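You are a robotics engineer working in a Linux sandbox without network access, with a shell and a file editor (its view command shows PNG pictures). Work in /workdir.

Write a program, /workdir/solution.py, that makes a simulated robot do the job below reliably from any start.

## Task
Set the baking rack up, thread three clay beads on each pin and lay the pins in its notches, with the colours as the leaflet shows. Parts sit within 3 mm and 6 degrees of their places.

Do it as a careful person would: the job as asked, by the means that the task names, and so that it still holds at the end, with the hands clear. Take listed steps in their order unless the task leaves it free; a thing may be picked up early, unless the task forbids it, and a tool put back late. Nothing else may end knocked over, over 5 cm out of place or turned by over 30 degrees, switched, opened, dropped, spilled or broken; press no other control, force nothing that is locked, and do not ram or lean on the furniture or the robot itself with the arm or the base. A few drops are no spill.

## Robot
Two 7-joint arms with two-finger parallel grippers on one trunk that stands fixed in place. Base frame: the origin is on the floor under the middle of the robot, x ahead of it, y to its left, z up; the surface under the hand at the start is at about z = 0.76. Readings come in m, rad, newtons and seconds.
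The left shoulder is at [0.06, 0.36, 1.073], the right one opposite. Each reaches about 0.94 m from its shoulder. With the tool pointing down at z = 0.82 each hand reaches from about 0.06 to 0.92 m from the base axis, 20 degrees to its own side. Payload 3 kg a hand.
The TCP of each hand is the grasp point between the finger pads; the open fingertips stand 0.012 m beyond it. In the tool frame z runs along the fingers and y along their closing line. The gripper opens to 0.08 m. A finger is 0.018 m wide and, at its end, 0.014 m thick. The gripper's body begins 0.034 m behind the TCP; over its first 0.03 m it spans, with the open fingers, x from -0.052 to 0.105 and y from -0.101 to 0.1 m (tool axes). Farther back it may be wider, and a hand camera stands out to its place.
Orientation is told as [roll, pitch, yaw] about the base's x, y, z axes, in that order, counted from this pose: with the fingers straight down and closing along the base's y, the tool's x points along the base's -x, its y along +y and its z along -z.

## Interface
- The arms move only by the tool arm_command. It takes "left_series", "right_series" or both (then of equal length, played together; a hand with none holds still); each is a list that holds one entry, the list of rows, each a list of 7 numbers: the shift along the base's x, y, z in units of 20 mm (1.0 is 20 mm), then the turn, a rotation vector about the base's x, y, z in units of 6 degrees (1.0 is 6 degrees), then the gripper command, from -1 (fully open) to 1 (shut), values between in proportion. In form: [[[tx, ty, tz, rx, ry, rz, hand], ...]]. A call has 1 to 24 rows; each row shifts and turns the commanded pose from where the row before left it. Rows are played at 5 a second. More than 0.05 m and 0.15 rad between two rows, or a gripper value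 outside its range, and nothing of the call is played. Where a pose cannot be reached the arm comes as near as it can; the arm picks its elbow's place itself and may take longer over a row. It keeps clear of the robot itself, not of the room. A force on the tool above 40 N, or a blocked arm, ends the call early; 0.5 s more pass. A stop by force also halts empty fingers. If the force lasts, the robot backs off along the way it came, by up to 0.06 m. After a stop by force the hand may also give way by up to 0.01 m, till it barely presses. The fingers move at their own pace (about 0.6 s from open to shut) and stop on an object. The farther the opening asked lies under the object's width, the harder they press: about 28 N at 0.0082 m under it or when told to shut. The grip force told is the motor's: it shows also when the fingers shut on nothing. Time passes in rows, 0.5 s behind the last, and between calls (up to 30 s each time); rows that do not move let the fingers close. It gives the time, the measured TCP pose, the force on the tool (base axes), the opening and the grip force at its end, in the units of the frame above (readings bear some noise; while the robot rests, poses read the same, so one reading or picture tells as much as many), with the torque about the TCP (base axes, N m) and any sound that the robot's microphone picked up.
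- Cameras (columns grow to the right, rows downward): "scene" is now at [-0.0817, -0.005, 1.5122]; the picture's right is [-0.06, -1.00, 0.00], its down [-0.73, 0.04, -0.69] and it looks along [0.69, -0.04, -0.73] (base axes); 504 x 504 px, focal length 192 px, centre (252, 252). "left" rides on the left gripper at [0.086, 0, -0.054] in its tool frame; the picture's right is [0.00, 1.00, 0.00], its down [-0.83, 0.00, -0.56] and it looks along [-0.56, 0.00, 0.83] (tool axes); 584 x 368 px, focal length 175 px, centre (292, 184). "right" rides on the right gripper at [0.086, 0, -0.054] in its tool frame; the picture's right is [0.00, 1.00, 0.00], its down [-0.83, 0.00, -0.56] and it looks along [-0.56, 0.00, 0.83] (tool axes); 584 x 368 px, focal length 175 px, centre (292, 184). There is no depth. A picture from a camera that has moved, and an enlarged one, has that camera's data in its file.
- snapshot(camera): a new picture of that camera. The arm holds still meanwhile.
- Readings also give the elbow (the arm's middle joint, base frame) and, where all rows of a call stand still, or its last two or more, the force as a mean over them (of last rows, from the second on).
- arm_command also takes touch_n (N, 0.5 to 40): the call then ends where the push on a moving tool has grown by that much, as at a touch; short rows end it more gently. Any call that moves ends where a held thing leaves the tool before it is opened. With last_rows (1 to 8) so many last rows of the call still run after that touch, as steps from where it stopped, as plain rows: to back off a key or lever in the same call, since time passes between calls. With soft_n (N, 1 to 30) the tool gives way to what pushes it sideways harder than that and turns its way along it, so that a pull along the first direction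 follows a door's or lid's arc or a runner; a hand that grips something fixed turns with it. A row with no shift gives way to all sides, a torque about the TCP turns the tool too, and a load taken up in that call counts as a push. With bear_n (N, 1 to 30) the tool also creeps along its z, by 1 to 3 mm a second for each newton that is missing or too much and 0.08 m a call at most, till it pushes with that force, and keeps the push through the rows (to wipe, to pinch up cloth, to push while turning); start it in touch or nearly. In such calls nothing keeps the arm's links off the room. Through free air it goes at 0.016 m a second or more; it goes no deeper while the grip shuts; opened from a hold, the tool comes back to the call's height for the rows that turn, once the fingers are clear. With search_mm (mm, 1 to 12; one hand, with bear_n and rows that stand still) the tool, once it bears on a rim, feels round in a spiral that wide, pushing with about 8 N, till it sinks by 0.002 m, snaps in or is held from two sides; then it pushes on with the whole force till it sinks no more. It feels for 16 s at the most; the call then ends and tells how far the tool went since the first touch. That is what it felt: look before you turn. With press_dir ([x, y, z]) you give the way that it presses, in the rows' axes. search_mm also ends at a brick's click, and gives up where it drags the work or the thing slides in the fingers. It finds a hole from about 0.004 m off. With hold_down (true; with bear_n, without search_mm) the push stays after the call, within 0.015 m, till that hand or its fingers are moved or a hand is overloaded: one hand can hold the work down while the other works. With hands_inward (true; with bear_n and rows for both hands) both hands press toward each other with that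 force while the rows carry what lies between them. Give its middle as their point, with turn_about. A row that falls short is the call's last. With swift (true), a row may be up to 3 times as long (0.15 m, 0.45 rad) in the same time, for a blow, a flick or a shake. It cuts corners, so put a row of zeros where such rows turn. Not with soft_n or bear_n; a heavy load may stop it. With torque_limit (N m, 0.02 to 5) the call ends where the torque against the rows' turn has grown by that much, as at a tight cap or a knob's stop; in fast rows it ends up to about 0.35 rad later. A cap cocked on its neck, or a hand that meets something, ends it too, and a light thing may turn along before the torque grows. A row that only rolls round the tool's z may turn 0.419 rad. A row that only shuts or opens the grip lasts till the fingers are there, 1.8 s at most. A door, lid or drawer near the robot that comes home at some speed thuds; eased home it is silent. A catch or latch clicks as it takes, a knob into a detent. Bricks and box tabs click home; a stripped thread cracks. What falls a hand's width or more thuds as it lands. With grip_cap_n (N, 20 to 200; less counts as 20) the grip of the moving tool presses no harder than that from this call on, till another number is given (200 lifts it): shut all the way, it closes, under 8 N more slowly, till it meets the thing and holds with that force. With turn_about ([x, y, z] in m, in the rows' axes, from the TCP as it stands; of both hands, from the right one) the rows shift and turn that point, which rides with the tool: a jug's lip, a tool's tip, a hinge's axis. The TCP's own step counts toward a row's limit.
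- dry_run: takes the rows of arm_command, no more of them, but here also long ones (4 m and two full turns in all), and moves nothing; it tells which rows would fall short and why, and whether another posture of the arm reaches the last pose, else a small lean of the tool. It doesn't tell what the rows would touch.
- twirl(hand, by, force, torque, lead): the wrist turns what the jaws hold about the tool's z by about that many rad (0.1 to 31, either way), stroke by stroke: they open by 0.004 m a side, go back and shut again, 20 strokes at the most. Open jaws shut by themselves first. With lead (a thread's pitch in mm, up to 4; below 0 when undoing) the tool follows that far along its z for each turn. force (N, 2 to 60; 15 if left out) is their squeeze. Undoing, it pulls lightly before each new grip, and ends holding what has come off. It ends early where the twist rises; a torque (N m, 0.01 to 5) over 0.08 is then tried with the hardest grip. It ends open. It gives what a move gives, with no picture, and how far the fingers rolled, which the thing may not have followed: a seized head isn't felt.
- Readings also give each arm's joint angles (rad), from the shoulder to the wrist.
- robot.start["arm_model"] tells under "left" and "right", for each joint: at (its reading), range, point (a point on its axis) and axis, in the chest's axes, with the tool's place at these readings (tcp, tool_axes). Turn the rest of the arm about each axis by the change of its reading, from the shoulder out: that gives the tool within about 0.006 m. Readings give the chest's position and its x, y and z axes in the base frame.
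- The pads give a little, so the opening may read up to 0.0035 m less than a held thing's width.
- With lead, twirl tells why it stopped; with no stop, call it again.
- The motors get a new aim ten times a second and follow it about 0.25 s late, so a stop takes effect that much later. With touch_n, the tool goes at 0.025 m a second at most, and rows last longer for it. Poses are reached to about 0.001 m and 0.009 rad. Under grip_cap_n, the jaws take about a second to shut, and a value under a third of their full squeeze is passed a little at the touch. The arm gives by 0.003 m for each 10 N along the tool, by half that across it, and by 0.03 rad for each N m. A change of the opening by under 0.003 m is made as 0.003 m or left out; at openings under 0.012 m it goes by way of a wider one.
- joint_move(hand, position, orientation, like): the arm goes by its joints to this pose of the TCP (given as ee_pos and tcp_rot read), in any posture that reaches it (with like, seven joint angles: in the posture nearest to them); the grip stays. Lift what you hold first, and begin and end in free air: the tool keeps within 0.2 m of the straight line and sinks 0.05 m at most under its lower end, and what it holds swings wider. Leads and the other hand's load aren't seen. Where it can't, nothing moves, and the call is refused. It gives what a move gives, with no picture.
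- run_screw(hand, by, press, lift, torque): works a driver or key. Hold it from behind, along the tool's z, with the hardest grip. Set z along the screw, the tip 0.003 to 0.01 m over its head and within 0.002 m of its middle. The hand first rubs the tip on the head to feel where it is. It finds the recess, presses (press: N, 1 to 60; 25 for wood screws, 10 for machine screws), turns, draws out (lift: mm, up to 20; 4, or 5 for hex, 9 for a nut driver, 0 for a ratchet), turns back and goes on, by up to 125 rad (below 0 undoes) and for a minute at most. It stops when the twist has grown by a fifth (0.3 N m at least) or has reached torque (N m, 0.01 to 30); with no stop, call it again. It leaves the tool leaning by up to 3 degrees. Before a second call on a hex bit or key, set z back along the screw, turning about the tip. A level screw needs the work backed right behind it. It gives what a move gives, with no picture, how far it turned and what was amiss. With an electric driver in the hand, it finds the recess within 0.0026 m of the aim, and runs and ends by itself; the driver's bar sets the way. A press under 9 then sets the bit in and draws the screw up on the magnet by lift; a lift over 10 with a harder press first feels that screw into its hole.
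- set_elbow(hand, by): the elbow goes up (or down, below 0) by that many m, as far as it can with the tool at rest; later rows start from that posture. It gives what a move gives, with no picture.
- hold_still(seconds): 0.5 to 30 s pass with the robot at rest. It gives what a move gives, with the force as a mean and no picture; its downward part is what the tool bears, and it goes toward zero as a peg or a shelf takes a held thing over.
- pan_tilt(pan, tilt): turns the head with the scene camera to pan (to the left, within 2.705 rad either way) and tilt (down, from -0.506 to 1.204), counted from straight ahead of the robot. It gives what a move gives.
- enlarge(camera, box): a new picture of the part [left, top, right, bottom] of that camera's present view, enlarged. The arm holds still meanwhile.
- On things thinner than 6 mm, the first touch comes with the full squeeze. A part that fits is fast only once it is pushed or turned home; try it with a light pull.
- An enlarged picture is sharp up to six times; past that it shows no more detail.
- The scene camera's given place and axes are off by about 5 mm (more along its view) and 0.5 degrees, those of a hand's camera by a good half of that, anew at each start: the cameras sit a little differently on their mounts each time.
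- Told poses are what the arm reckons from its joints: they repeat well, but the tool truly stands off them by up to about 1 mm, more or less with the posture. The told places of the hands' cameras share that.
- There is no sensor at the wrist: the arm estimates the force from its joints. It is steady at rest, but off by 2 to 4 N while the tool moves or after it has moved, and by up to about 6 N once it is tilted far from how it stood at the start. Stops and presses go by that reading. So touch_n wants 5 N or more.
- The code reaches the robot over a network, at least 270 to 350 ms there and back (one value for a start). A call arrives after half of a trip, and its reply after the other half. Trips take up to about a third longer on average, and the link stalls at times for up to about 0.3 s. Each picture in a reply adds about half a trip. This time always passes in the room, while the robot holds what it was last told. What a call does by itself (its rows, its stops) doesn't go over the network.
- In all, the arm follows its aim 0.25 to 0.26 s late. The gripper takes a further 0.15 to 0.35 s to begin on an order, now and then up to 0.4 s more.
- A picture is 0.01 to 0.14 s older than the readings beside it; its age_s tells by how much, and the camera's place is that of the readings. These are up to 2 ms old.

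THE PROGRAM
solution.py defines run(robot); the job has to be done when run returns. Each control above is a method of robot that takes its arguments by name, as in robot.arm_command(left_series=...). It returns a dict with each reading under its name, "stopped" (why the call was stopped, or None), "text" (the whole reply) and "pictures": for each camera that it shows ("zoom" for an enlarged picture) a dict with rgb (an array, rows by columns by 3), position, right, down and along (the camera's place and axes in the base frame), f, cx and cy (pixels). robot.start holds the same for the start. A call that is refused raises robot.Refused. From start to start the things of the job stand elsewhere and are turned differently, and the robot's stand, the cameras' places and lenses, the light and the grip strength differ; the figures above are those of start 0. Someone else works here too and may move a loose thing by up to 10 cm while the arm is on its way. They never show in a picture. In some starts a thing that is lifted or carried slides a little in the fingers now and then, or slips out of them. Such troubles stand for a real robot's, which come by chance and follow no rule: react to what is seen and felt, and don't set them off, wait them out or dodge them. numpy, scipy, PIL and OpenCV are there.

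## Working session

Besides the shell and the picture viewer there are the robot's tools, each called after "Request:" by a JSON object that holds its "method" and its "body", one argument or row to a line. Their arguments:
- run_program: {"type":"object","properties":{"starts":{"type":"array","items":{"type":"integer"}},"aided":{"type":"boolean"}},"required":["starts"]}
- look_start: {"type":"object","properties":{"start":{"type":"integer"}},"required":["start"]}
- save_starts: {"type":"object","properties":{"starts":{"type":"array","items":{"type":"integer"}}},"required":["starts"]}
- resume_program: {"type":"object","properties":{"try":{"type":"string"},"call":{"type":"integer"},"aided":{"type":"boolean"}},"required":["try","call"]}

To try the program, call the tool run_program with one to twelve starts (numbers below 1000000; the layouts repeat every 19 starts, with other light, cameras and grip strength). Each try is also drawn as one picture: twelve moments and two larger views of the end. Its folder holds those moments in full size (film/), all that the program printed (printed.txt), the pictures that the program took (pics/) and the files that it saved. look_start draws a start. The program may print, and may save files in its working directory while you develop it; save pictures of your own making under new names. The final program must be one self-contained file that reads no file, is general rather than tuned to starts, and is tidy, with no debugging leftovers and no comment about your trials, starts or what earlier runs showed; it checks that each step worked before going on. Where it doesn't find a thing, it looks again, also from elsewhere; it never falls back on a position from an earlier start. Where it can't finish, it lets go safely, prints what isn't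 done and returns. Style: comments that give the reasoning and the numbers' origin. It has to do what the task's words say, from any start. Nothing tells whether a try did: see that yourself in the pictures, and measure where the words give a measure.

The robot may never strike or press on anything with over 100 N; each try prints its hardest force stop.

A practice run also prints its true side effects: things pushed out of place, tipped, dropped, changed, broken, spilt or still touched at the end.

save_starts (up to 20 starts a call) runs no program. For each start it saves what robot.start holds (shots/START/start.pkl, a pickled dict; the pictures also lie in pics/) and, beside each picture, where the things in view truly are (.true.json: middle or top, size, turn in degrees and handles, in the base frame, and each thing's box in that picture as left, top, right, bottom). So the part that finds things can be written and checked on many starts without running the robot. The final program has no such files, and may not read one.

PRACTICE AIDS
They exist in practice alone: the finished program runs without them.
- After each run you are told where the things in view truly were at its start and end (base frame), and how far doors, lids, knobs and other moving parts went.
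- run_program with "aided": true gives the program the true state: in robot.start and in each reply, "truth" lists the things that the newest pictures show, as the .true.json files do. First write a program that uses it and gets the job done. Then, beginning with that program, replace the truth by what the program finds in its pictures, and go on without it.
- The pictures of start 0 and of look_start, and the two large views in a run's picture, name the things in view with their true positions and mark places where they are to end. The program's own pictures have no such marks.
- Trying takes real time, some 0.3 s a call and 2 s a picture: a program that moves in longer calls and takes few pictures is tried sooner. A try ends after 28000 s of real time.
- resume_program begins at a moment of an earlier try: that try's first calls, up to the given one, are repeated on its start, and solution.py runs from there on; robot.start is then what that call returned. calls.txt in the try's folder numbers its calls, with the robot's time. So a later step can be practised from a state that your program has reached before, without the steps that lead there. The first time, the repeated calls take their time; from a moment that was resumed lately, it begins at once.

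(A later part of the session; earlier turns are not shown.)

```bash
cd /workdir && ls && wc -l src/*.py && cat runs/016_start1/printed.txt | cut -c1-260 | head -120
```

```text
__pycache__
cal.pkl
cal2.pkl
dev.py
lib0.py
mk.sh
mont.py
pic.py
pics
rec.py
runs
shots
solution.py
src
start0
t_board.py
t_cal.py
t_col.py
t_fing.py
t_fing2.py
t_fing3.py
t_ik.py
t_leaf.py
t_m.py
t_m2.py
t_m3.py
t_shape.py
t_survey.py
tab.py
v
x_survey.py
x_thread.py
    1 src/0_dbg.py
  237 src/a_arm.py
  179 src/b_cam.py
   45 src/c_kit.py
  125 src/d_plan.py
   72 src/e_eye.py
  273 src/f_see.py
  245 src/g_job.py
  350 src/h_job.py
 1527 total
   side fit [ 0.6  0.3  0.   2.  -0.2] 0.77
  base [-0.3 -0.5 -0.3]
   side fit [ 0.5  3.8 -2.1  2.3  9.6] 0.46
  side 0 left 0 0.032 touched True [0.9 0.7 8.3] [-0.9 -0.6  1.3]
   side fit [-0.1 -0.3 -2.1  1.9 -0.9] 0.59
   side fit [ 0.6  0.6 -0.2  1.3  0.2] 0.86
  base [ 0.2 -0.7  0.3]
   side fit [-0.3  0.2 -0.7 -2.6 -0.9] 0.4
  side 1 left 0 0.0075 touched True [ 0.2  0.  -0.5] [0.7 0.3 1.9]
   side fit [-0.2  0.2 -2.3  0.6  5.4] 0.7
   bead fit [np.float64(0.76), np.float64(1.24), np.float64(0.44), np.float64(0.33), np.float64(0.39), np.float64(0.32), np.float64(1.29)] 0.57
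bead 1 of the far pin left tilt 35 open 0.04
   bead fit [np.float64(0.38), np.float64(1.25), np.float64(0.4), np.float64(0.28), np.float64(0.4), np.float64(0.38), np.float64(1.25)] 0.5
   bead fit [np.float64(1.21), np.float64(1.21), np.float64(0.44), np.float64(1.21)] 0.46
  in hand [-1.3 -0.   0.3] [-1.7 -0.4  2.6]
   pin fit [ 1.3 -0.8 -1.   0.3 -0.1] [0.92 0.92 0.42 0.83]
Trying again: the tip of the far pin is not to be seen.
   bead fit [np.float64(0.72), np.float64(0.35), np.float64(1.32), np.float64(1.38), np.float64(0.48), np.float64(0.54), np.float64(0.45)] 0.61
bead 1 of the far pin left tilt 35 open 0.04
   bead fit [np.float64(0.52), np.float64(0.35), np.float64(1.28), np.float64(1.19), np.float64(0.29), np.float64(0.5), np.float64(0.53)] 0.5
   bead fit [np.float64(1.28), np.float64(0.22), np.float64(0.36), np.float64(1.28)] 0.5
  in hand [-1.2  0.   0. ] [-1.7  0.3  2.6]
   pin fit [ 3.7 -1.2  0.5  0.4 -0.3] [0.92 0.67 0.54 0.5 ]
  thread tilt -58 touched True [ 1.1 -0.3 17.1] [-0.2  1.3  2.2]
   bead fit [np.float64(1.19), np.float64(1.17), np.float64(0.42), np.float64(0.43)] 0.46
  in hand [ 0. -0.  0.] [-0.  -0.2  0. ]
   pin fit [-0.   1.5 -0.2 -0.4 -0.6] [0.83 0.58 0.92 0.5 ]
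  thread tilt -58 touched False [-0.2  0.1  1. ] [-1.   2.3  2.4]
   bead fit [np.float64(0.56)] 0.14
   bead fit [np.float64(1.65)] 0.72
   bead fit [np.float64(1.04), np.float64(0.59), np.float64(0.4), np.float64(0.39), np.float64(0.33), np.float64(0.49), np.float64(0.83)] 0.43
bead 2 of the far pin left tilt -15 open 0.04
   bead fit [np.float64(0.31), np.float64(0.53), np.float64(0.28), np.float64(0.47), np.float64(0.28), np.float64(0.44), np.float64(0.54)] 0.04
Trying again: bead 2 of the far pin is no longer as it was.
   bead fit [np.float64(1.14), np.float64(0.59), np.float64(0.45), np.float64(0.39), np.float64(0.42), np.float64(0.46), np.float64(0.65)] 0.39
bead 2 of the far pin left tilt -15 open 0.04
   bead fit [np.float64(0.19), np.float64(0.26), np.float64(0.33), np.float64(0.42), np.float64(0.28), np.float64(0.36), np.float64(0.19)] 0.0
Trying again: bead 2 of the far pin is no longer as it was.
   bead fit [np.float64(1.21), np.float64(0.62), np.float64(0.37), np.float64(0.4), np.float64(0.31), np.float64(0.44), np.float64(0.73)] 0.43
bead 2 of the far pin left tilt -15 open 0.04
   bead fit [np.float64(0.19), np.float64(0.36), np.float64(0.28), np.float64(0.39), np.float64(0.28), np.float64(0.38), np.float64(0.19)] 0.0
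Trying again: bead 2 of the far pin is no longer as it was.
   bead fit [np.float64(1.18), np.float64(0.63), np.float64(0.34), np.float64(0.31), np.float64(0.31), np.float64(0.42), np.float64(0.73)] 0.43
bead 2 of the far pin left tilt -15 open 0.04
   bead fit [np.float64(0.19), np.float64(0.44), np.float64(0.28), np.float64(0.42), np.float64(0.31), np.float64(0.36), np.float64(0.19)] 0.0
Trying again: bead 2 of the far pin is no longer as it was.
Traceback (most recent call last):
  File "solution.py", line 1544, in run
    try: _job(r)
         ~~~~^^^
  File "solution.py", line 1527, in run
    Job(robot).do()
    ~~~~~~~~~~~~~^^
  File "solution.py", line 1517, in do
    self.insist(self.thread, bead)
    ~~~~~~~~~~~^^^^^^^^^^^^^^^^^^^
  File "solution.py", line 1507, in insist
    raise Trouble("gave up")
<run_path>.Trouble: gave up
```

```bash
cd /workdir && cat src/a_arm.py src/b_cam.py src/c_kit.py
```

```text
import itertools
from collections import namedtuple

import cv2
import numpy as np
from scipy import ndimage
from scipy.optimize import least_squares, linear_sum_assignment
from scipy.spatial.transform import Rotation

MM = 0.001
DEG = np.pi / 180
UP = np.array([0.0, 0.0, 1.0])


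class Trouble(Exception):
    """A step did not work; the caller looks again and retries."""


def vec(*values):
    return np.array(values, float)


def unit(v):
    return v / np.linalg.norm(v, axis=-1, keepdims=True)


def turn(rotvec):
    return cv2.Rodrigues(np.asarray(rotvec, float))[0]


def turn_between(a, b):
    """Rotation vector that takes orientation a to orientation b."""
    return Rotation.from_matrix(b @ a.T).as_rotvec()


def wrap(angle, period=2 * np.pi):
    return (angle + period / 2) % period - period / 2


def heading(v):
    return float(np.arctan2(v[1], v[0]))


def level(yaw):
    return vec(np.cos(yaw), np.sin(yaw), 0)


# ---------------------------------------------------------------------------
# Arms
# ---------------------------------------------------------------------------

TOOL_DOWN = np.diag([-1.0, 1.0, -1.0])
FULL_OPENING = 80 * MM


class Pose(namedtuple("Pose", "p yaw tilt")):
    """A tool pose whose closing line is level, which is all this job needs.

    The camera sits behind the tool and faces along yaw.  A positive tilt
    raises the camera and leans the wrist away from it.  Yaw is not wrapped,
    since it stands for a definite winding of the last joint.
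    """

    @property
    def R(self):
        return turn(UP * self.yaw) @ turn(vec(0, self.tilt, 0)) @ TOOL_DOWN

    def moved(self, shift):
        return self._replace(p=self.p + shift)

    def at_height(self, z):
        return self._replace(p=vec(self.p[0], self.p[1], z))


def between(a, b, step, turn_step):
    """Poses from a (left out) to b, no farther apart than the given steps."""
    swing = np.hypot(b.yaw - a.yaw, b.tilt - a.tilt)
    n = int(max(1, np.ceil(np.linalg.norm(b.p - a.p) / step), np.ceil(swing / turn_step)))
    return [Pose(*(x + (y - x) * k / n for x, y in zip(a, b))) for k in range(1, n + 1)]


class Kinematics:
    """The arm model that the robot tells, used to judge poses before moving."""

    def __init__(self, model, chest):
        self.rest = np.array(model["at"])
        self.low, self.high = np.array(model["range"]).T
        self.points = np.array(model["point"]) + chest
        self.axes = unit(np.array(model["axis"]))
        self.tcp = np.array(model["tcp"]) + chest
        self.tool = np.array(model["tool_axes"]).T
        self.shoulder = self.points[0]

    def forward(self, q):
        R, t = np.eye(3), np.zeros(3)
        points, axes = [], []
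        for point, axis, angle in zip(self.points, self.axes, q - self.rest):
            points.append(R @ point + t)
            axes.append(R @ axis)
            R = R @ turn(axis * angle)
            t = points[-1] - R @ point
        return R @ self.tcp + t, R @ self.tool, np.array(points), np.array(axes)

    def bearing(self, p):
        return heading(p - self.shoulder)

    def yaws(self, p, step, through=0.0):
        """The yaws, a step apart, to which the last joint can wind at p."""
        sign = np.sign(self.axes[6, 2])
        low, high = sorted(self.bearing(p) + sign * vec(self.low[6], self.high[6]))
        first = np.ceil((low - 0.5 - through) / step)
        return np.arange(through + first * step, high + 0.5, step)

    def solve(self, pose):
        """Elbow-up joint angles for a pose, or None where there are none."""
        R = pose.R
        if np.linalg.norm(pose.p - 0.207 * R[:, 2] - self.shoulder) > 0.81:
            return None
        bearing = self.bearing(pose.p)
        q = vec(bearing * self.axes[0, 2], 0.4, 0, 1.6, 0, 1.1,
                (pose.yaw - bearing) * np.sign(self.axes[6, 2]))
        for _ in range(40):
            p, now, points, axes = self.forward(q)
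            # The seventh equation keeps the upper arm untwisted: elbow up.
            miss = np.r_[pose.p - p, 0.3 * cv2.Rodrigues(R @ now.T)[0].ravel(), -0.05 * q[2]]
            if np.abs(miss[:6]).max() < 0.3 * MM:
                return q
            J = np.vstack([np.cross(axes, p - points).T, 0.3 * axes.T, 0.05 * np.eye(7)[2]])
            dq = np.linalg.solve(J.T @ J + 2e-4 * np.eye(7), J.T @ miss)
            q = q + dq * min(1, 0.5 / np.abs(dq).max())
        return None

    def ease(self, pose):
        """How far (rad) the pose keeps all joints from their ends; below 0 out of reach."""
        q = self.solve(pose)
        if q is None:
            return -1.0
        room = np.minimum(q - self.low, self.high - q)
        # The arm is fully stretched with the elbow at 0.47 rad, before its stop.
        room[3] = min(q[3] - 0.47, self.high[3] - q[3])
        return float(room.min())


class Arm:
    """Moves one hand and keeps track of its commanded pose and its readings."""

    def __init__(self, robot, name, readings):
        self.robot, self.name, self.readings = robot, name, readings
        self.kinematics = Kinematics(robot.start["arm_model"][name],
                                     np.array(robot.start["chest position"]))
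        self.opening = FULL_OPENING
        self.pose = Pose(self.p, 0.0, 0.0)
        self.resync()

    @property
    def p(self):
        return np.array(self.readings[self.name + "_ee_pos"])

    @property
    def R(self):
        return Rotation.from_euler("xyz", self.readings[self.name + "_tcp_rot"]).as_matrix() @ TOOL_DOWN

    @property
    def width(self):
        return self.readings[self.name + "_gripper_width"]

    @property
    def force(self):
        return np.array(self.readings[self.name + "_wrist_force"])

    def resync(self):
        """Take the measured pose for the commanded one, as the robot does after a stop."""
        R = self.R
        yaw = self.pose.yaw + wrap(heading(R[:, 1]) - np.pi / 2 - self.pose.yaw)
        tilt = np.arctan2(-R[:, 2] @ level(yaw), -R[2, 2])
        self.pose = Pose(self.p, yaw, float(tilt))
        self.aim = self.p, R

    def rows(self, poses):
        p, R = self.aim
        hand = 1 - 2 * self.opening / FULL_OPENING
        rows = []
        for pose in poses:
            rows.append(np.r_[(pose.p - p) / 0.02, turn_between(R, pose.R) / (6 * DEG), hand].tolist())
            p, R = pose.p, pose.R
        return {self.name + "_series": [rows]}

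    def play(self, poses, **options):
        """Play one row for each pose.  Returns why the robot stopped, or None."""
        for first in range(0, len(poses), 24):
            chunk = poses[first:first + 24]
            reply = self.robot.arm_command(**self.rows(chunk), **options)
            self.readings.update(reply)
            self.pose, self.aim = chunk[-1], (chunk[-1].p, chunk[-1].R)
            if reply["stopped"]:
                self.resync()
                return reply["stopped"]
        return None

    def path(self, goals, step, turn_step=0.13):
        poses = [self.pose]
        for goal in goals:
            poses += between(poses[-1], goal, step, turn_step)
        return poses[1:]

    def move(self, *goals, step=40 * MM, turn_step=0.13):
        """Move through free air; anything else than arriving is trouble."""
        # A last row that stands still lets the arm settle before it is read.
        stopped = self.play(self.path(goals + goals[-1:], step, turn_step))
        if not stopped and (np.linalg.norm(self.p - self.pose.p) > 4 * MM
                            or np.linalg.norm(turn_between(self.R, self.pose.R)) > 2 * DEG):
            self.resync()
            stopped = "the pose is out of reach"
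        if stopped:
            raise Trouble(f"the {self.name} hand stopped: {stopped}")

    def settle(self, goal):
        """Arrive more exactly: a long move ends up to 1.5 mm off, which a short one can make good."""
        for _ in range(3):
            self.resync()
            self.move(goal, step=10 * MM, turn_step=0.05)
            if np.linalg.norm(self.p - goal.p) < 0.4 * MM:
                break

    def feel(self, goal, step=2 * MM, touch=6):
        """Creep to a pose.  Returns whether the hand met something on the way."""
        return bool(self.play(self.path([goal], step, 0.02), touch_n=touch))

    def reaches(self, *goals):
        reply = self.robot.dry_run(**self.rows(self.path(goals, 0.2, 0.6)[:24]))
        return "fall short" not in reply["text"]

    def grip(self, opening):
        """Set the fingers; the rows cover their delay and their travel."""
        self.opening = opening
        self.play([self.pose] * 2)
        return self.width


# ---------------------------------------------------------------------------
# Pictures and edge fitting
# ---------------------------------------------------------------------------

class Frame(namedtuple("Frame", "origin yaw")):
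    """A level frame on the desk: u to the right, v away from the front, w up."""

    @property
    def R(self):
        return turn(UP * self.yaw)

    def at(self, *local):
        """Base-frame place of local coordinates, given as an array or as u, v, w."""
        return self.origin + np.asarray(local[0] if len(local) == 1 else local, float) @ self.R.T

    def local(self, points):
        return (points - self.origin) @ self.R

    def nudged(self, x):
        return Frame(self.origin + x[:3], self.yaw + x[3])


# Points of a model's edges as a picture shows them: their pixels, the pixel
# direction across the edge, the pixels to a metre there, and whether the
# channel rises (1) or falls (-1) across the edge, or does either (0).
Edges = namedtuple("Edges", "channel pixels across scale sign")


class View(namedtuple("View", "rgb position axes f centre")):
    """A picture with its pinhole camera; the axes are right, down and along."""

    @classmethod
    def of(cls, picture):
        axes = np.array([picture[k] for k in ("right", "down", "along")], float)
        return cls(np.asarray(picture["rgb"], np.float32), np.array(picture["position"], float),
                   axes, float(picture["f"]), vec(picture["cx"], picture["cy"]))

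    def corrected(self, error):
        """The view with its camera shifted and turned in its own axes."""
        return self._replace(position=self.position + error[:3] @ self.axes,
                             axes=turn(error[3:]) @ self.axes)

    @property
    def size(self):
        return vec(self.rgb.shape[1], self.rgb.shape[0])

    @property
    def brightness(self):
        """Relative to the whole picture, so that contrasts do not depend on the light."""
        return blur(self.rgb.mean(2) / np.float32(self.rgb.mean() + 10), 0.8)

    @property
    def colours(self):
        """Logarithmic, so that edges count alike in light and in shade."""
        return np.log(blur(self.rgb, 0.9) + np.float32(0.2 * self.rgb.mean() + 1))

    def depth(self, points):
        return np.maximum((points - self.position) @ self.axes[2], 1 * MM)

    def project(self, points):
        flat = (points - self.position) @ self.axes[:2].T
        return self.centre + self.f * flat / self.depth(points)[..., None]

    def ray(self, pixel):
        return unit(np.r_[(pixel - self.centre) / self.f, 1] @ self.axes)

    def on_plane(self, pixel, point, normal=UP):
        ray = self.ray(pixel)
        return self.position + ray * ((point - self.position) @ normal) / (ray @ normal)

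    def shows(self, points, margin=2):
        pixels = self.project(points)
        return ((pixels > margin) & (pixels < self.size - margin)).all(-1)

    def edges(self, channel, points, outward, sign=0, along=None):
        """Edges at points; outward leads across them, along (if given) follows them."""
        pixels = self.project(points)
        across = self.project(points + 0.1 * MM * outward) - pixels
        if along is not None:
            normal = (self.project(points + 0.1 * MM * along) - pixels)[:, ::-1] * vec(1, -1)
            across = normal * np.where((normal * across).sum(1) < 0, -1, 1)[:, None]
        return Edges(channel, pixels, unit(across + 1e-12), self.f / self.depth(points),
                     np.broadcast_to(sign, len(points)))


def sample(image, pixels):
    """Interpolated values at pixels; NaN outside the picture."""
    flat = (pixels.reshape(-1, pixels.shape[-2], 2) - 0.5).astype(np.float32)
    values = cv2.remap(image, flat[..., 0], flat[..., 1], cv2.INTER_LINEAR,
                       borderMode=cv2.BORDER_CONSTANT, borderValue=(np.nan,) * 4)
    return values.reshape(pixels.shape[:-1] + image.shape[2:])


def blur(image, sigma):
    return cv2.GaussianBlur(image, (0, 0), sigma)


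def outline(corners, spacing, trim=0.1):
    """Points, outward normals and directions along a level anticlockwise polygon."""
    parts = []
    for a, b in zip(corners, np.roll(corners, -1, 0)):
        shares = np.linspace(trim, 1 - trim, max(3, int(np.linalg.norm(b - a) / spacing)))
        along = np.tile(unit(b - a), (len(shares), 1))
        parts.append(np.stack([a + shares[:, None] * (b - a), np.cross(along, UP), along]))
    return np.concatenate(parts, 1)


def rectangle(u, v, w, half_u, half_v):
    return vec(u, v, w) + vec([-1, -1, 0], [1, -1, 0], [1, 1, 0], [-1, 1, 0]) * vec(half_u, half_v, 0)


def seek(edges, reach, step):
    """Pixel offset and contrast of the best edge within reach (m) across each point."""
    span = np.maximum(reach * edges.scale, 2.0)
    shares = np.linspace(-1, 1, 25)
    line = edges.pixels[:, None] + (span[:, None] * shares)[..., None] * edges.across[:, None]
    gap = np.maximum(span / 12, 1.2)[:, None, None] * edges.across[:, None]
    beside = 1.5 * edges.across[:, None, ::-1] * vec(1, -1)
    rise = sum(sample(edges.channel, line + gap + k * beside) - sample(edges.channel, line - gap + k * beside)
               for k in (-1, 0, 1)) / 3
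    if rise.ndim == 3:
        rise = np.linalg.norm(rise, axis=2)
    rise = np.nan_to_num(np.where(edges.sign[:, None] == 0, np.abs(rise), edges.sign[:, None] * rise))
    peak = (rise[:, 1:-1] >= rise[:, :-2]) & (rise[:, 1:-1] >= rise[:, 2:])
    best = (np.where(peak, rise[:, 1:-1], 0) * np.exp(-shares[1:-1] ** 2)).argmax(1)
    rows = np.arange(len(best))
    before, top, after = (rise[rows, best + k] for k in range(3))
    fine = np.clip((before - after) / np.minimum(2 * (before - 2 * top + after), -1e-9), -0.5, 0.5)
    return (best + fine - 11) / 12 * span, np.clip(top / step, 0, 1) * peak[rows, best]


def fit_edges(model, spread, reaches, step=0.12, start=None):
    """Fit parameters so that the model's edges lie on those in the pictures.

    model maps parameters to a list of Edges; spread is how far each parameter
    is expected to lie from 0.  Edges are sought within each reach in turn, and
    count fully from a contrast of step on.  Returns the parameters and, for
    each Edges, which of its points were met by an edge.
    """
    spread = np.asarray(spread, float)
    x = np.zeros(len(spread)) if start is None else np.array(start, float)

    def pixels(at):
        return np.concatenate([e.pixels for e in model(at)])

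    for reach in reaches:
        edges = model(x)
        offset, contrast = np.concatenate([seek(e, reach, step) for e in edges], 1)
        here, across, scale = (np.concatenate([getattr(e, k) for e in edges])
                               for k in ("pixels", "across", "scale"))
        J = np.stack([((pixels(x + 1e-3 * d) - here) * across).sum(1) * 1e3 for d in np.diag(spread)], 1)
        noise = np.maximum(reach * scale / 4, 0.5)
        change = np.zeros(len(x))
        for _ in range(6):
            miss = (offset - J @ change) / noise
            weight = (contrast / noise / (1 + miss ** 2)) ** 2
            change = np.linalg.solve(J.T @ (J * weight[:, None]) + np.eye(len(x)),
                                     J.T @ (weight * offset) - x / spread)
        x = x + change * spread
    met = (np.abs(miss) < 2) & (contrast > 0.4)
    return x, np.split(met, np.cumsum([len(e.pixels) for e in edges])[:-1])


def best_fit(model, spread, reaches, starts, step=0.3):
    """Fit from each start and keep the result that meets most edges.

    Returns the parameters and the share of the points met in each Edges.
    """
    fits = [fit_edges(model, spread, reaches, step, start) for start in starts]
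    x, met = max(fits, key=lambda fit: np.concatenate(fit[1]).sum())
    return x, np.array([m.mean() for m in met])


def flatten(view, corner, column, row, shape):
    """The picture as it falls on a plane, sampled in steps of column and row from a corner."""
    j, i = np.mgrid[:shape[0], :shape[1]]
    return sample(view.rgb, view.project(corner + i[..., None] * column + j[..., None] * row))


# ---------------------------------------------------------------------------
# The kit
# ---------------------------------------------------------------------------

# Sizes as measured on the kit and on the leaflet's view from above.  Places are
# in the board's frame, whose origin is the middle of the base's top face.
TOLERANCE = 3 * MM
DESK_HEIGHT = 0.76
DESK, MAT = -23 * MM, -14 * MM
# Boxes: middle u and v, top w, half sizes in u and v.
BOARD = vec(0, -40, -14, 300, 150) * MM
BASE = vec(0, 0, 0, 60, 72) * MM
PIN_BLOCK = vec(-140, -25, 8, 15, 80) * MM
SIDE_HOLDER = vec(-235, -25, 2, 35, 75) * MM

SLOTS = 38.5 * MM, -38.5 * MM
SLOT_HALF = vec(3.25, 60.9) * MM
SLOT_DEPTH = 10 * MM
SIDE_HALF = vec(2.5, 60, 24) * MM
SIDE_HOMES = vec([-215, -25, 14], [-255, -25, 14]) * MM
SIDE_TEETH = vec([-60, -50], [-34, -8], [8, 34], [50, 60]) * MM     # the top edge between notches
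NOTCHES = vec(42, 0, -42) * MM      # far, middle, near: the leaflet's order
NOTCH_HEIGHT = 26.5 * MM            # of the axis of a pin that lies in a notch

PIN_LENGTH, PIN_RADIUS = 125 * MM, 2.5 * MM
PIN_FEET = vec([-140, 40, -10], [-140, -25, -10], [-140, -90, -10]) * MM
COLLAR_TOP = 29.5 * MM              # counted from the pin's foot

BEAD_RADIUS, BEAD_LENGTH = 11 * MM, 20 * MM
BEAD_PLACES = vec(-21, 0, 21) * MM  # along u, as the leaflet draws them
# Outlines of the round parts as (height, radius); a pin's tip is at height 0.
BEAD_PROFILE = np.array([(s, 11 - 3.3 * (s / 10) ** 2) for s in np.linspace(-10, 10, 41)]) * MM
TIP_PROFILE = vec([0, 1.3], [-1.6, 2.5]) * MM
COLLAR_PROFILE = vec([0, 7.5], [-2.3, 7.5]) * MM
BAND_RADIUS, BAND_HALF = 10.9 * MM, 0.7 * MM    # the raised ring round a bead's waist

# The leaflet is a card folded like a tent.  Its frame has its origin in the
# middle of the view from above, which is drawn at a scale of 0.73.
LEAFLET_SLOPE = vec(0, np.cos(60 * DEG), np.sin(60 * DEG))
LEAFLET_SCALE = 0.73
LEAFLET_HOME = vec(112, 183, 35.5) * MM     # give or take 7 cm to the sides
LEAFLET_MIDDLE = vec(-127 * MM, 0, 0) + 87 * MM * LEAFLET_SLOPE
LEAFLET_HALF = vec(210, 153) * MM
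```

```bash
cd /workdir && cat src/d_plan.py src/e_eye.py src/f_see.py
```

```text
# ---------------------------------------------------------------------------
# Clearance and routes
# ---------------------------------------------------------------------------

# The hand as boxes in the tool frame (x, y and z ranges in mm), measured in
# pictures that one hand's camera took of the other hand.
HAND_BOXES = MM * np.array([
    [[-19, 19], [-103, 103], [-160, -34]],    # body, with the cable and grip above it
    [[-32, 32], [-32, 32], [-113, -88]],      # flange
    [[-53, -19], [-22, 22], [-85, -45]],      # box opposite the camera
    [[19, 75], [-8, 8], [-100, -70]],         # camera stalk
    [[72, 107], [-14, 14], [-86, -50]],       # camera
    [[-45, 45], [-32, 32], [-260, -113]],     # wrist, as a cross of two boxes
    [[-32, 32], [-45, 45], [-260, -113]],
    [[-75, 75], [-75, 75], [-280, -150]],     # wrist joints, wherever they stand
])
FINGER_BOXES = MM * np.array([
    [[-9, 9], [0, 15], [-8, 12]],             # tip, with y counted from the pad
    [[-10.5, 10.5], [4, 26], [-34, -8]],      # shank
])
CORNERS = np.array(list(itertools.product((0, 1), repeat=3)))
AMPLE_GAP = 12 * MM     # several times the error of any place that was measured
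LEAST_EASE = 0.08       # rad left to each joint's end, since the robot picks its own elbow


def finger_boxes(opening):
    finger = FINGER_BOXES + vec(0, opening / 2, 0)[:, None]
    mirrored = finger.copy()
    mirrored[:, 1] = -finger[:, 1, ::-1]
    return np.concatenate([finger, mirrored])


def box_corners(boxes):
    return boxes[:, np.arange(3), CORNERS].reshape(-1, 3)


def balls(points, radius):
    points = np.reshape(points, (-1, 3))
    return np.c_[points, np.full(len(points), radius)]


def sheet(centre, half_a, half_b, spacing):
    """A grid of points over a rectangle given by its middle and half edges."""
    a, b = (np.linspace(-1, 1, 2 + int(2 * np.linalg.norm(h) / spacing)) for h in (half_a, half_b))
    return centre + a[:, None, None] * half_a + b[None, :, None] * half_b


def box_top(frame, box):
    points = sheet(box[:3], vec(box[3], 0, 0), vec(0, box[4], 0), 10 * MM)
    return balls(frame.at(points), 0)


def within(box, local, margin=0.0):
    return (np.abs(local[..., :2] - box[:2]) < box[3:] + margin).all(-1)


class Room:
    """What the hands have to keep clear of: named clouds of balls, and the desk."""

    def __init__(self, board):
        self.board = board
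        self.things = {}

    def floor(self, points):
        on_board = within(BOARD, self.board.local(points), 3 * MM)
        return self.board.origin[2] + np.where(on_board, MAT, DESK)

    def gap(self, poses, opening, without=(), load=None):
        """Least gap between the hand (with its load, as boxes) and the things at any pose."""
        things = np.concatenate([b for name, b in self.things.items() if name not in without])
        fingers = finger_boxes(opening)
        boxes = np.concatenate([HAND_BOXES, fingers] + ([] if load is None else [load]))
        middles, halves = boxes.mean(2), np.diff(boxes)[..., 0] / 2
        least = 0.1
        for pose in poses:
            R = pose.R
            body, tips = (pose.p + box_corners(b) @ R.T for b in (HAND_BOXES, fingers))
            least = min(least, body[:, 2].min() - self.board.origin[2] - MAT)
            # The fingertips are meant to come close to the floor; they only must not touch it.
            if (tips[:, 2] - self.floor(tips)).min() < 0.8 * MM:
                return -1.0
            local = (things[:, :3] - pose.p) @ R
            near = (np.abs(local[:, :2]).max(1) < 0.15) & (local[:, 2] < 0.15)
            if near.any():
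                outside = np.abs(local[near, None] - middles) - halves
                distance = np.linalg.norm(np.maximum(outside, 0), axis=2) + np.minimum(outside.max(2), 0)
                least = min(least, (distance - things[near, 3:]).min())
        return float(least)

    def rate(self, arm, pose, opening, without=(), load=None, least=1.5 * MM):
        """How good it is to come straight down to a pose: up to 2, or None if it cannot be done."""
        if self.gap([pose], opening, without, load) < least:
            return None
        top = pose.at_height(max(pose.p[2], self.board.origin[2] + PIN_LENGTH + 30 * MM))
        ease = arm.kinematics.ease(pose)
        if ease < LEAST_EASE:
            return None
        gap = self.gap([pose] + between(pose, top, 12 * MM, 1), opening, without, load)
        ease = min(ease, arm.kinematics.ease(top))
        if gap < least or ease < LEAST_EASE:
            return None
        return min(gap / AMPLE_GAP, 1) + min(ease / 0.4, 1)

    def route(self, arm, goal, load=None):
        """Waypoints up, across and down to a goal, as low and direct as is safe."""
        start, kinematics = arm.pose, arm.kinematics
        opening = max(arm.opening, arm.width)
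        # A tilted tool cannot swing round at full stretch, nor close to the
        # shoulder: the detour turns it at a comfortable distance.
        bearings = [kinematics.bearing(pose.p) for pose in (start, goal)]
        middle = kinematics.shoulder + 0.5 * level(np.mean(bearings))
        detour = [Pose(middle, pose.yaw + np.mean(bearings) - bearing, pose.tilt)
                  for pose, bearing in zip((start, goal), bearings)]
        for rise in (0, 0.155, 0.2, 0.26, 0.34):
            for vias in ([], detour) if rise else ([],):
                z = self.board.origin[2] + rise
                way = [pose.at_height(max(pose.p[2], z)) for pose in [start, goal]]
                way[1:1] = [via.at_height(max(z, (start.p[2] + goal.p[2]) / 2)) for via in vias]
                poses = way[:1] + [p for a, b in zip(way, way[1:]) for p in between(a, b, 25 * MM, 0.2)]
                if (self.gap(poses, opening, load=load) >= AMPLE_GAP
                        and all(kinematics.ease(pose) > 0.03 for pose in poses[1::2])):
                    return way + [goal]
        raise Trouble(f"the {arm.name} hand has no clear route")


# ---------------------------------------------------------------------------
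# Hand cameras
# ---------------------------------------------------------------------------

CAMERA_MOUNT = vec(86, 0, -54) * MM
CAMERA_AXES = unit(vec([0, 1, 0], [-0.83, 0, -0.56], [-0.56, 0, 0.83]))
# The middle of the part of the view that the fingers leave free, in tool axes.
CLEAR_SIGHT = turn(vec(0, -18 * DEG, 0)) @ UP
# Edges of a black finger pad as the camera sees them: start, end and outward
# direction, with y counted from the pad's face.  Measured with cameras that
# were calibrated from ten views of the rack's base.
PAD_EDGES = np.array([
    [[10.9, 8.15, -7], [10.9, 8.15, 8], [0, 1, 0]],
    [[10.9, 6.8, -7], [-5.5, 6.8, -7], [0, 1, 0]],
    [[10.9, 8.15, 8], [10.9, 2, 8], [0, 0, 1]],
    [[-5.5, 6.8, -7], [-5.5, 2, -7], [-1, 0, 0]],
]) * MM


class Eye:
    """A hand's camera, placed by the hand's own readings."""

    def __init__(self, arm):
        self.arm = arm
        self.full = View.of(arm.robot.start["pictures"][arm.name])
        self.error, self.grey = np.zeros(6), np.ones(3, np.float32)

    def placed(self, view):
        R = self.arm.R
        return View(view.rgb / self.grey, self.arm.p + R @ CAMERA_MOUNT, CAMERA_AXES @ R.T,
                    view.f, view.centre).corrected(self.error)

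    def look(self, points, radius=0.0):
        """An enlarged picture of the points and what lies within radius of them."""
        wide = self.placed(self.full)
        points = np.reshape(points, (-1, 3))
        reach = (1.3 * radius * wide.f / wide.depth(points))[:, None]
        pixels = np.clip(wide.project(points), 0, wide.size)
        low, high = (pixels - reach).min(0), (pixels + reach).max(0)
        # Enlarging more than six times shows nothing more.
        half = wide.size / 2 * np.clip(((high - low) / wide.size).max(), 1 / 6, 0.99)
        middle = np.clip((low + high) / 2, half, wide.size - half)
        box = np.r_[middle - half, middle + half].astype(int).tolist()
        reply = self.arm.robot.enlarge(camera=self.arm.name, box=box)
        return self.placed(View.of(reply["pictures"]["zoom"]))

    def calibrate(self):
        """Find how the camera really sits from its open fingers.  Returns whether that worked.

        The mount is off by some millimetres.  The fingers are what has to meet
        the parts, so they make the best reference.  They also serve as a grey
        card, which makes the colours of the two cameras comparable.
        """
        self.error, self.grey = np.zeros(6), np.ones(3, np.float32)
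        edges = PAD_EDGES.copy()
        edges[:, :2, 1] += self.arm.width / 2
        a, b, outward = np.concatenate([edges, edges * vec(1, -1, 1)]).transpose(1, 0, 2) @ self.arm.R.T
        shares = np.linspace(0.12, 0.88, 12)[:, None, None]
        points = (self.arm.p + a + shares * (b - a)).reshape(-1, 3)
        outward, along = (np.tile(unit(d), (len(shares), 1)) for d in (outward, b - a))
        view = self.look(points, 10 * MM)
        channel = np.log(view.brightness + 0.05)
        error, (met,) = fit_edges(lambda x: [view.corrected(x).edges(channel, points, outward, 1, along)],
                                  [3 * MM] * 3 + [0.3 * DEG] * 3, vec(8, 6, 4, 2, 1, 0.5, 0.5) * MM, step=0.3)
        if met.mean() < 0.8:
            return False
        plastic = [(10.9 * MM, sign * (self.arm.width / 2 + 10.5 * MM), z * MM) for sign in (-1, 1) for z in range(-4, 6)]
        grey = np.nanmedian(sample(view.rgb, view.corrected(error).project(self.arm.p + plastic @ self.arm.R.T)), 0)
        self.error, self.grey = error, grey / grey.mean()
        return True


# ---------------------------------------------------------------------------
# Finding the parts
# ---------------------------------------------------------------------------

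def find_board(view):
    """Where the board lies, to about 3 cm, or None.

    The desk as seen from above is matched against a plan of the board, in
    brightness and in warmth of colour: a dark mat, a bright base, wooden holders.
    """
    cell, corner = 7 * MM, vec(-0.2, -1.1, DESK_HEIGHT - DESK)
    image = np.log(flatten(view, corner + UP * MAT, vec(cell, 0, 0), vec(0, cell, 0), (315, 220)) + 10)
    if np.isnan(image).all():
        return None
    image = np.where(np.isnan(image), np.nanmean(image, (0, 1)), image) @ np.float32([[1, 4], [1, 0], [1, -4]]) / 3
    rows, columns = np.mgrid[-55:56, -55:56] * cell
    best, found = 0.45, None    # other things in a room reach about 0.4
    for yaw in np.arange(-180, 180, 4) * DEG:
        local = Frame(np.zeros(3), yaw).local(np.dstack([columns, rows, 0 * rows])) + vec(0, BOARD[1], 0)
        plan = np.tile(np.float32([0, 1]), rows.shape + (1,))
        plan[within(BOARD, local)] = 0, 0
        plan[within(BASE, local)] = 0.7, 0
        plan[within(PIN_BLOCK, local) | within(SIDE_HOLDER, local)] = 0.4, 0.8
        inside = within(BOARD, local, 20 * MM)
        plan = (plan - plan[inside].mean(0)) * inside[..., None]
        match = sum(cv2.filter2D(image[..., k], -1, plan[..., k]) for k in range(2)) / np.linalg.norm(plan)
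        sums, squares = (cv2.filter2D(image ** k, -1, np.float32(inside)) for k in (1, 2))
        match /= np.sqrt(np.maximum((squares - sums ** 2 / inside.sum()).sum(2), 0) + 0.01 * inside.sum())
        if match.max() > best:
            row, column = np.unravel_index(match.argmax(), match.shape)
            middle = Frame(corner + vec(column, row, 0) * cell, yaw)
            best, found = match.max(), Frame(middle.at(0, -BOARD[1], 0), yaw)
    return found


def fit_base(view, guess, doubt):
    """The frame of the rack's base, at most doubt (m) from the guess, or None."""
    rim = outline(rectangle(*BASE), 5 * MM)
    slots = np.concatenate([outline(rectangle(u, 0, 0, *SLOT_HALF), 6 * MM, 0.15) for u in SLOTS], 1)
    channel = np.log(view.brightness + 0.1)

    def edges(x, *shapes):
        frame = guess.nudged(x)
        return [view.edges(channel, frame.at(points), outward @ frame.R.T, sign, along @ frame.R.T)
                for (points, outward, along), sign in shapes]

    # The slots look alike and would catch a rough guess wrongly, so the rim goes first.
    spread = [doubt, doubt, doubt / 3, doubt * 3]
    x, _ = fit_edges(lambda x: edges(x, (rim, -1)), spread, doubt * vec(1, 1, 0.6, 0.3) + 1 * MM, step=0.4)
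    x, met = fit_edges(lambda x: edges(x, (rim, -1), (slots, 0)), spread, vec(3, 2, 1, 1) * MM, 0.15, x)
    shown = view.shows(guess.nudged(x).at(rim[0]))
    return guess.nudged(x) if met[0].sum() > 0.55 * max(shown.sum(), 40) else None


def read_leaflet(view, board):
    """The leaflet's frame and the colours of its beads (far to near, left to right), or None."""
    # The view from above is the only level grid of coloured discs on the card.
    cell, shape = 1 * MM, (170, 260)
    column, row = board.R[:, 0] * cell, board.R @ LEAFLET_SLOPE * cell
    corner = board.at(LEAFLET_HOME) - shape[1] / 2 * column - shape[0] / 2 * row
    coloured = blur(np.float32(hue_distance(flatten(view, corner, column, row, shape), np.ones(3)) > 9 * DEG), 2.5)
    grid = np.array([(u, v, 0) for v in NOTCHES for u in BEAD_PLACES])

    def shifted(offsets):
        return np.array([ndimage.shift(coloured, -offset[1::-1] * LEAFLET_SCALE / cell, order=0) for offset in offsets])

    # One bead is white, so the palest disc does not count.
    match = np.sort(shifted(grid), 0)[1:].mean(0) - 3 * shifted((grid[:6] + grid[3:]) / 2).mean(0)
    j, i = np.unravel_index(blur(match, 2).argmax(), shape)
    guess = Frame(view.on_plane(view.project(corner + i * column + j * row), board.at(LEAFLET_HOME)), board.yaw)

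    drawing = LEAFLET_SCALE * np.array([vec(1, 0, 0), LEAFLET_SLOPE, vec(0, 0, 0)])
    points, outward, along = outline(rectangle(*BASE), 8 * MM) @ drawing
    channel = view.brightness

    def model(x):
        frame = guess.nudged(x)
        return [view.edges(channel, frame.at(points), outward @ frame.R.T, 1, along @ frame.R.T)]

    x, (met,) = fit_edges(model, [5 * MM, 5 * MM, 1 * MM, 4 * DEG], vec(5, 4, 3, 2, 1.5) * MM)
    if match[j, i] < 0.4 or met.mean() < 0.6:
        return None
    frame = guess.nudged(x)
    # Each disc is read left and right of its band.
    spots = vec([-6, -3, 0], [-6, 3, 0], [-4, 0, 0], [4, 0, 0], [6, -3, 0], [6, 3, 0]) * MM
    spots = (grid[:, None] + spots) @ drawing
    return frame, np.median(sample(blur(view.rgb, 1), view.project(frame.at(spots))), 1).reshape(3, 3, 3)


def hue_distance(image, colour):
    """The angle between colours, which light and shade hardly change."""
    return np.arccos(np.clip(unit(image + 1e-3) @ unit(colour), -1, 1))


def is_pale(colour):
    return hue_distance(np.ones(3), colour) < 8 * DEG


def spot_bead(view, colour, middle, half, allowed=None):
    """The most bead-like spot of a colour in a level square: its score (1 at best) and place."""
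    cell = 1.5 * MM
    n = int(half / cell) + 14
    corner = middle - vec(n, n, 0) * cell
    image = flatten(view, corner, vec(cell, 0, 0), vec(0, cell, 0), (2 * n + 1,) * 2)
    # A bead and its drawing differ by up to 4 degrees, two beads by 8 and more.
    like = np.exp(-(hue_distance(image, colour) / (7 * DEG)) ** 2)
    if is_pale(colour):
        # White has the mat's hue and differs from it only in brightness.
        light = np.nan_to_num(image.mean(2), nan=view.rgb.mean())
        around = cv2.medianBlur(np.uint8(np.clip(light, 1, 255)), 37)
        like *= np.clip((light / around - 1.1) / 0.4, 0, 1)
    distance = np.hypot(*np.mgrid[-12:13, -12:13]) * cell / BEAD_RADIUS
    disc, ring = distance < 1, (distance > 1.25) & (distance < 1.65)
    score = cv2.filter2D(np.float32(np.nan_to_num(like)), -1, np.float32(disc / disc.sum() - 1.5 * ring / ring.sum()))
    rows, columns = np.mgrid[:2 * n + 1, :2 * n + 1]
    places = corner + cell * np.dstack([columns, rows, 0 * rows])
    usable = view.shows(places, 6) & (np.abs(places - middle).max(2) <= half)
    score[~(usable if allowed is None else usable & allowed(places))] = -1
    best = np.unravel_index(blur(score, 1).argmax(), score.shape)
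    return float(score[best]), places[best]


def across(axis):
    """Two unit directions at right angles to an axis, as rows."""
    first = unit(np.cross(axis, UP if abs(axis[2]) < 0.7 else vec(1, 0, 0)))
    return np.array([first, np.cross(axis, first)])


def silhouette(view, channel, centre, axis, profile, angles):
    """The outline of a convex body of revolution, whose profile lists (height, radius).

    Angles count round the line of sight from the side to which the axis points.
    """
    sight = centre - view.position
    lean = profile[:, 1].max() / np.linalg.norm(sight)
    sight = unit(sight)
    first = unit(axis - (axis @ sight) * sight + 1e-9)
    outward = np.cos(angles)[:, None] * first + np.sin(angles)[:, None] * np.cross(sight, first)
    # The outline is where a plane through the camera touches the body.
    normal = unit(outward - lean * sight)
    height = normal @ axis
    radial = normal - height[:, None] * axis
    touch = profile[(np.c_[height, np.linalg.norm(radial, axis=1)] @ profile.T).argmax(1)]
    points = centre + touch[:, :1] * axis + touch[:, 1:] * unit(radial)
    return view.edges(channel, points, outward, 0, np.cross(normal, points - view.position))


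def shaft(view, channel, start, end):
    """The two outlines of a stretch of pin."""
    side = np.repeat([1, -1], 12)[:, None] * unit(np.cross(end - start, start - view.position))
    points = np.tile(np.linspace(start, end, 12), (2, 1)) + PIN_RADIUS * side
    return view.edges(channel, points, side, 0, np.tile(end - start, (24, 1)))


def band(view, channel, centre, axis):
    """The two borders of the near part of the ring round a bead's waist."""
    toward = view.position - centre
    front = unit(toward - (toward @ axis) * axis + 1e-9)
    angles = np.tile(np.linspace(-65, 65, 14) * DEG, 2)[:, None]
    radial = np.cos(angles) * front + np.sin(angles) * np.cross(axis, front)
    along = np.cross(axis, radial)
    side = np.repeat([1, -1], 14)[:, None] * unit(np.cross(along, toward))
    return view.edges(channel, centre + BAND_RADIUS * radial + BAND_HALF * side, side, -1, along)


def band_channel(colours, colour):
    """Highest on a bead's band: white on a coloured bead, black on a white one."""
    return colours.min(2) * (-1 if is_pale(colour) else 1)


def has_colour(view, centre, colour, others):
    """Whether the bead at a place is nearer to this colour than to any of the others."""
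    spots = sheet(centre, *(6.5 * MM * across(unit(centre - view.position))), 1.5 * MM).reshape(-1, 3)
    seen = np.nanmedian(sample(view.rgb, view.project(spots)), 0)
    return bool(hue_distance(seen, colour) <= min(hue_distance(others, seen).min() + 1 * DEG, 12 * DEG))


def fit_bead(view, colour, guesses, doubt, sway=10 * DEG):
    """A bead's centre and axis near one of the guesses (centre, axis), or None.

    doubt holds as rows how far and in which directions the centre may be off.
    """
    colours = view.colours
    channel = band_channel(colours, colour)
    fits = []
    for centre, axis in guesses:
        def placed(x):
            return centre + x[:3] @ doubt, unit(axis + x[3:] @ across(axis))

        def model(x):
            return [silhouette(view, colours, *placed(x), BEAD_PROFILE, np.arange(5, 360, 10) * DEG),
                    band(view, channel, *placed(x))]

        x, met = best_fit(model, [1, 1, 1, sway, sway], vec(3, 2, 1.2, 0.7, 0.5) * MM, [None])
        fits.append((met.sum(), met.min(), placed(x)))
    total, least, found = max(fits, key=lambda fit: fit[0])
    dbg('   bead fit', [round(f[0], 2) for f in fits], round(least, 2))
    return found if total > 1.0 and least > 0.3 else None


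def fit_standing_pin(views, foot, bare):
    """The tip of a pin that stands in the block with its top bare for some length, or None."""
    channels = [view.colours for view in views]

    def model(x):
        tip = foot + PIN_LENGTH * UP + x[:3]
        axis = unit(tip - foot - vec(*x[3:], 0))
        return [edges for view, channel in zip(views, channels) for edges in (
            shaft(view, channel, tip - 3 * MM * axis, tip - min(bare, 45 * MM) * axis),
            silhouette(view, channel, tip, axis, TIP_PROFILE, np.linspace(-70, 70, 12) * DEG))]

    # The pin leans by up to 2 degrees in its hole, which moves the tip by 4 mm.
    starts = [vec(x, y, 0, 0, 0) * MM for x in (-4, 0, 4) for y in (-4, 0, 4)]
    x, met = best_fit(model, vec(5, 5, 0.8, 2, 2) * MM, vec(2.5, 1.5, 0.8, 0.5) * MM, starts, 0.2)
    dbg('   pin fit', (x / MM).round(1), met.round(2))
    return foot + PIN_LENGTH * UP + x[:3] if met[-2] > 0.45 and met[1::2].max() > 0.4 else None


def fit_side(view, centre, yaw, doubt):
    """A side's centre, yaw and pitch near a guess, or None; doubt is for u, v, w, yaw and pitch."""
    half_u, half_v, half_w = SIDE_HALF
    teeth = [outline(rectangle(0, (a + b) / 2, half_w, half_u, (b - a) / 2), 3 * MM, 0.2) for a, b in SIDE_TEETH]
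    near = np.sign(level(yaw + np.pi / 2) @ (view.position - centre))
    upright = [[(sign * half_u, near * half_v, w), (sign, 0, 0), UP] for sign in (-1, 1) for w in np.arange(-8, 23, 3) * MM]
    points, outward, along = np.concatenate(teeth + [np.array(upright).transpose(1, 0, 2)], 1)
    colours = view.colours

    def model(x):
        R = turn(UP * (yaw + x[3])) @ turn(vec(x[4], 0, 0))
        return [view.edges(colours, Frame(centre, yaw).at(x[:3]) + points @ R.T, outward @ R.T, 0, along @ R.T)]

    starts = [vec(u, v, 0, 0, 0) * doubt for u in (-1, 0, 1) for v in (-1, 0, 1)]
    x, (met,) = best_fit(model, doubt, vec(2, 1.5, 0.8, 0.5) * MM, starts, 0.2)
    dbg('   side fit', (x / MM).round(1), met.round(2))
    return (Frame(centre, yaw).at(x[:3]), yaw + x[3], x[4]) if met > 0.3 else None


# A pin with its beads: its middle, its direction toward the tip, and where the beads sit along it.
Skewer = namedtuple("Skewer", "middle axis beads")
STACKED = COLLAR_TOP - PIN_LENGTH / 2 + BEAD_LENGTH * vec(0.5, 1.5, 2.5)


def fit_skewer(view, colours, guess, doubt, slide):
    """A level pin with its three beads near a guess, or None; the beads may be off by slide."""
    image = view.colours
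    channels = [band_channel(image, colour) for colour in colours]
    flanks = np.r_[np.arange(55, 130, 10), np.arange(235, 310, 10)] * DEG
    ends = np.linspace(-60, 60, 8) * DEG

    def placed(x):
        middle = guess.middle + x[:3] @ np.r_[[guess.axis], across(guess.axis)]
        return Skewer(middle, unit(guess.axis + x[3:5] @ across(guess.axis)), guess.beads + x[5] + x[6:])

    def model(x):
        middle, axis, beads = placed(x)
        foot, tip = middle + PIN_LENGTH / 2 * np.outer([-1, 1], axis)
        # The hole is 1.4 mm wider than the pin, so a bead hangs a little low.
        centres = middle + beads[:, None] * axis - 0.7 * MM * UP
        return ([band(view, channel, centre, axis) for channel, centre in zip(channels, centres)]
                + [silhouette(view, image, centre, axis, BEAD_PROFILE, flanks) for centre in centres]
                + [shaft(view, image, foot + 3 * MM * axis, foot + 20 * MM * axis),
                   shaft(view, image, tip - 3 * MM * axis, tip - 28 * MM * axis),
                   silhouette(view, image, foot, -axis, TIP_PROFILE, ends),
                   silhouette(view, image, tip, axis, TIP_PROFILE, ends),
                   silhouette(view, image, foot + COLLAR_TOP * axis, axis, COLLAR_PROFILE, ends + np.pi)])

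    spread = [doubt] * 3 + [doubt / 0.04] * 2 + [slide] + [slide / 3] * 3
    starts = [np.r_[a, np.zeros(4), b - a, np.zeros(3)] for a in doubt * vec(-1, 0, 1) for b in (a, a + 2 * slide)]
    x, met = best_fit(model, spread, vec(4, 2.5, 1.5, 0.8, 0.5) * MM, starts, 0.25)
    dbg('   skewer fit', (x / MM).round(1), met.round(1))
    return placed(x) if met[:3].min() > 0.4 else None
```

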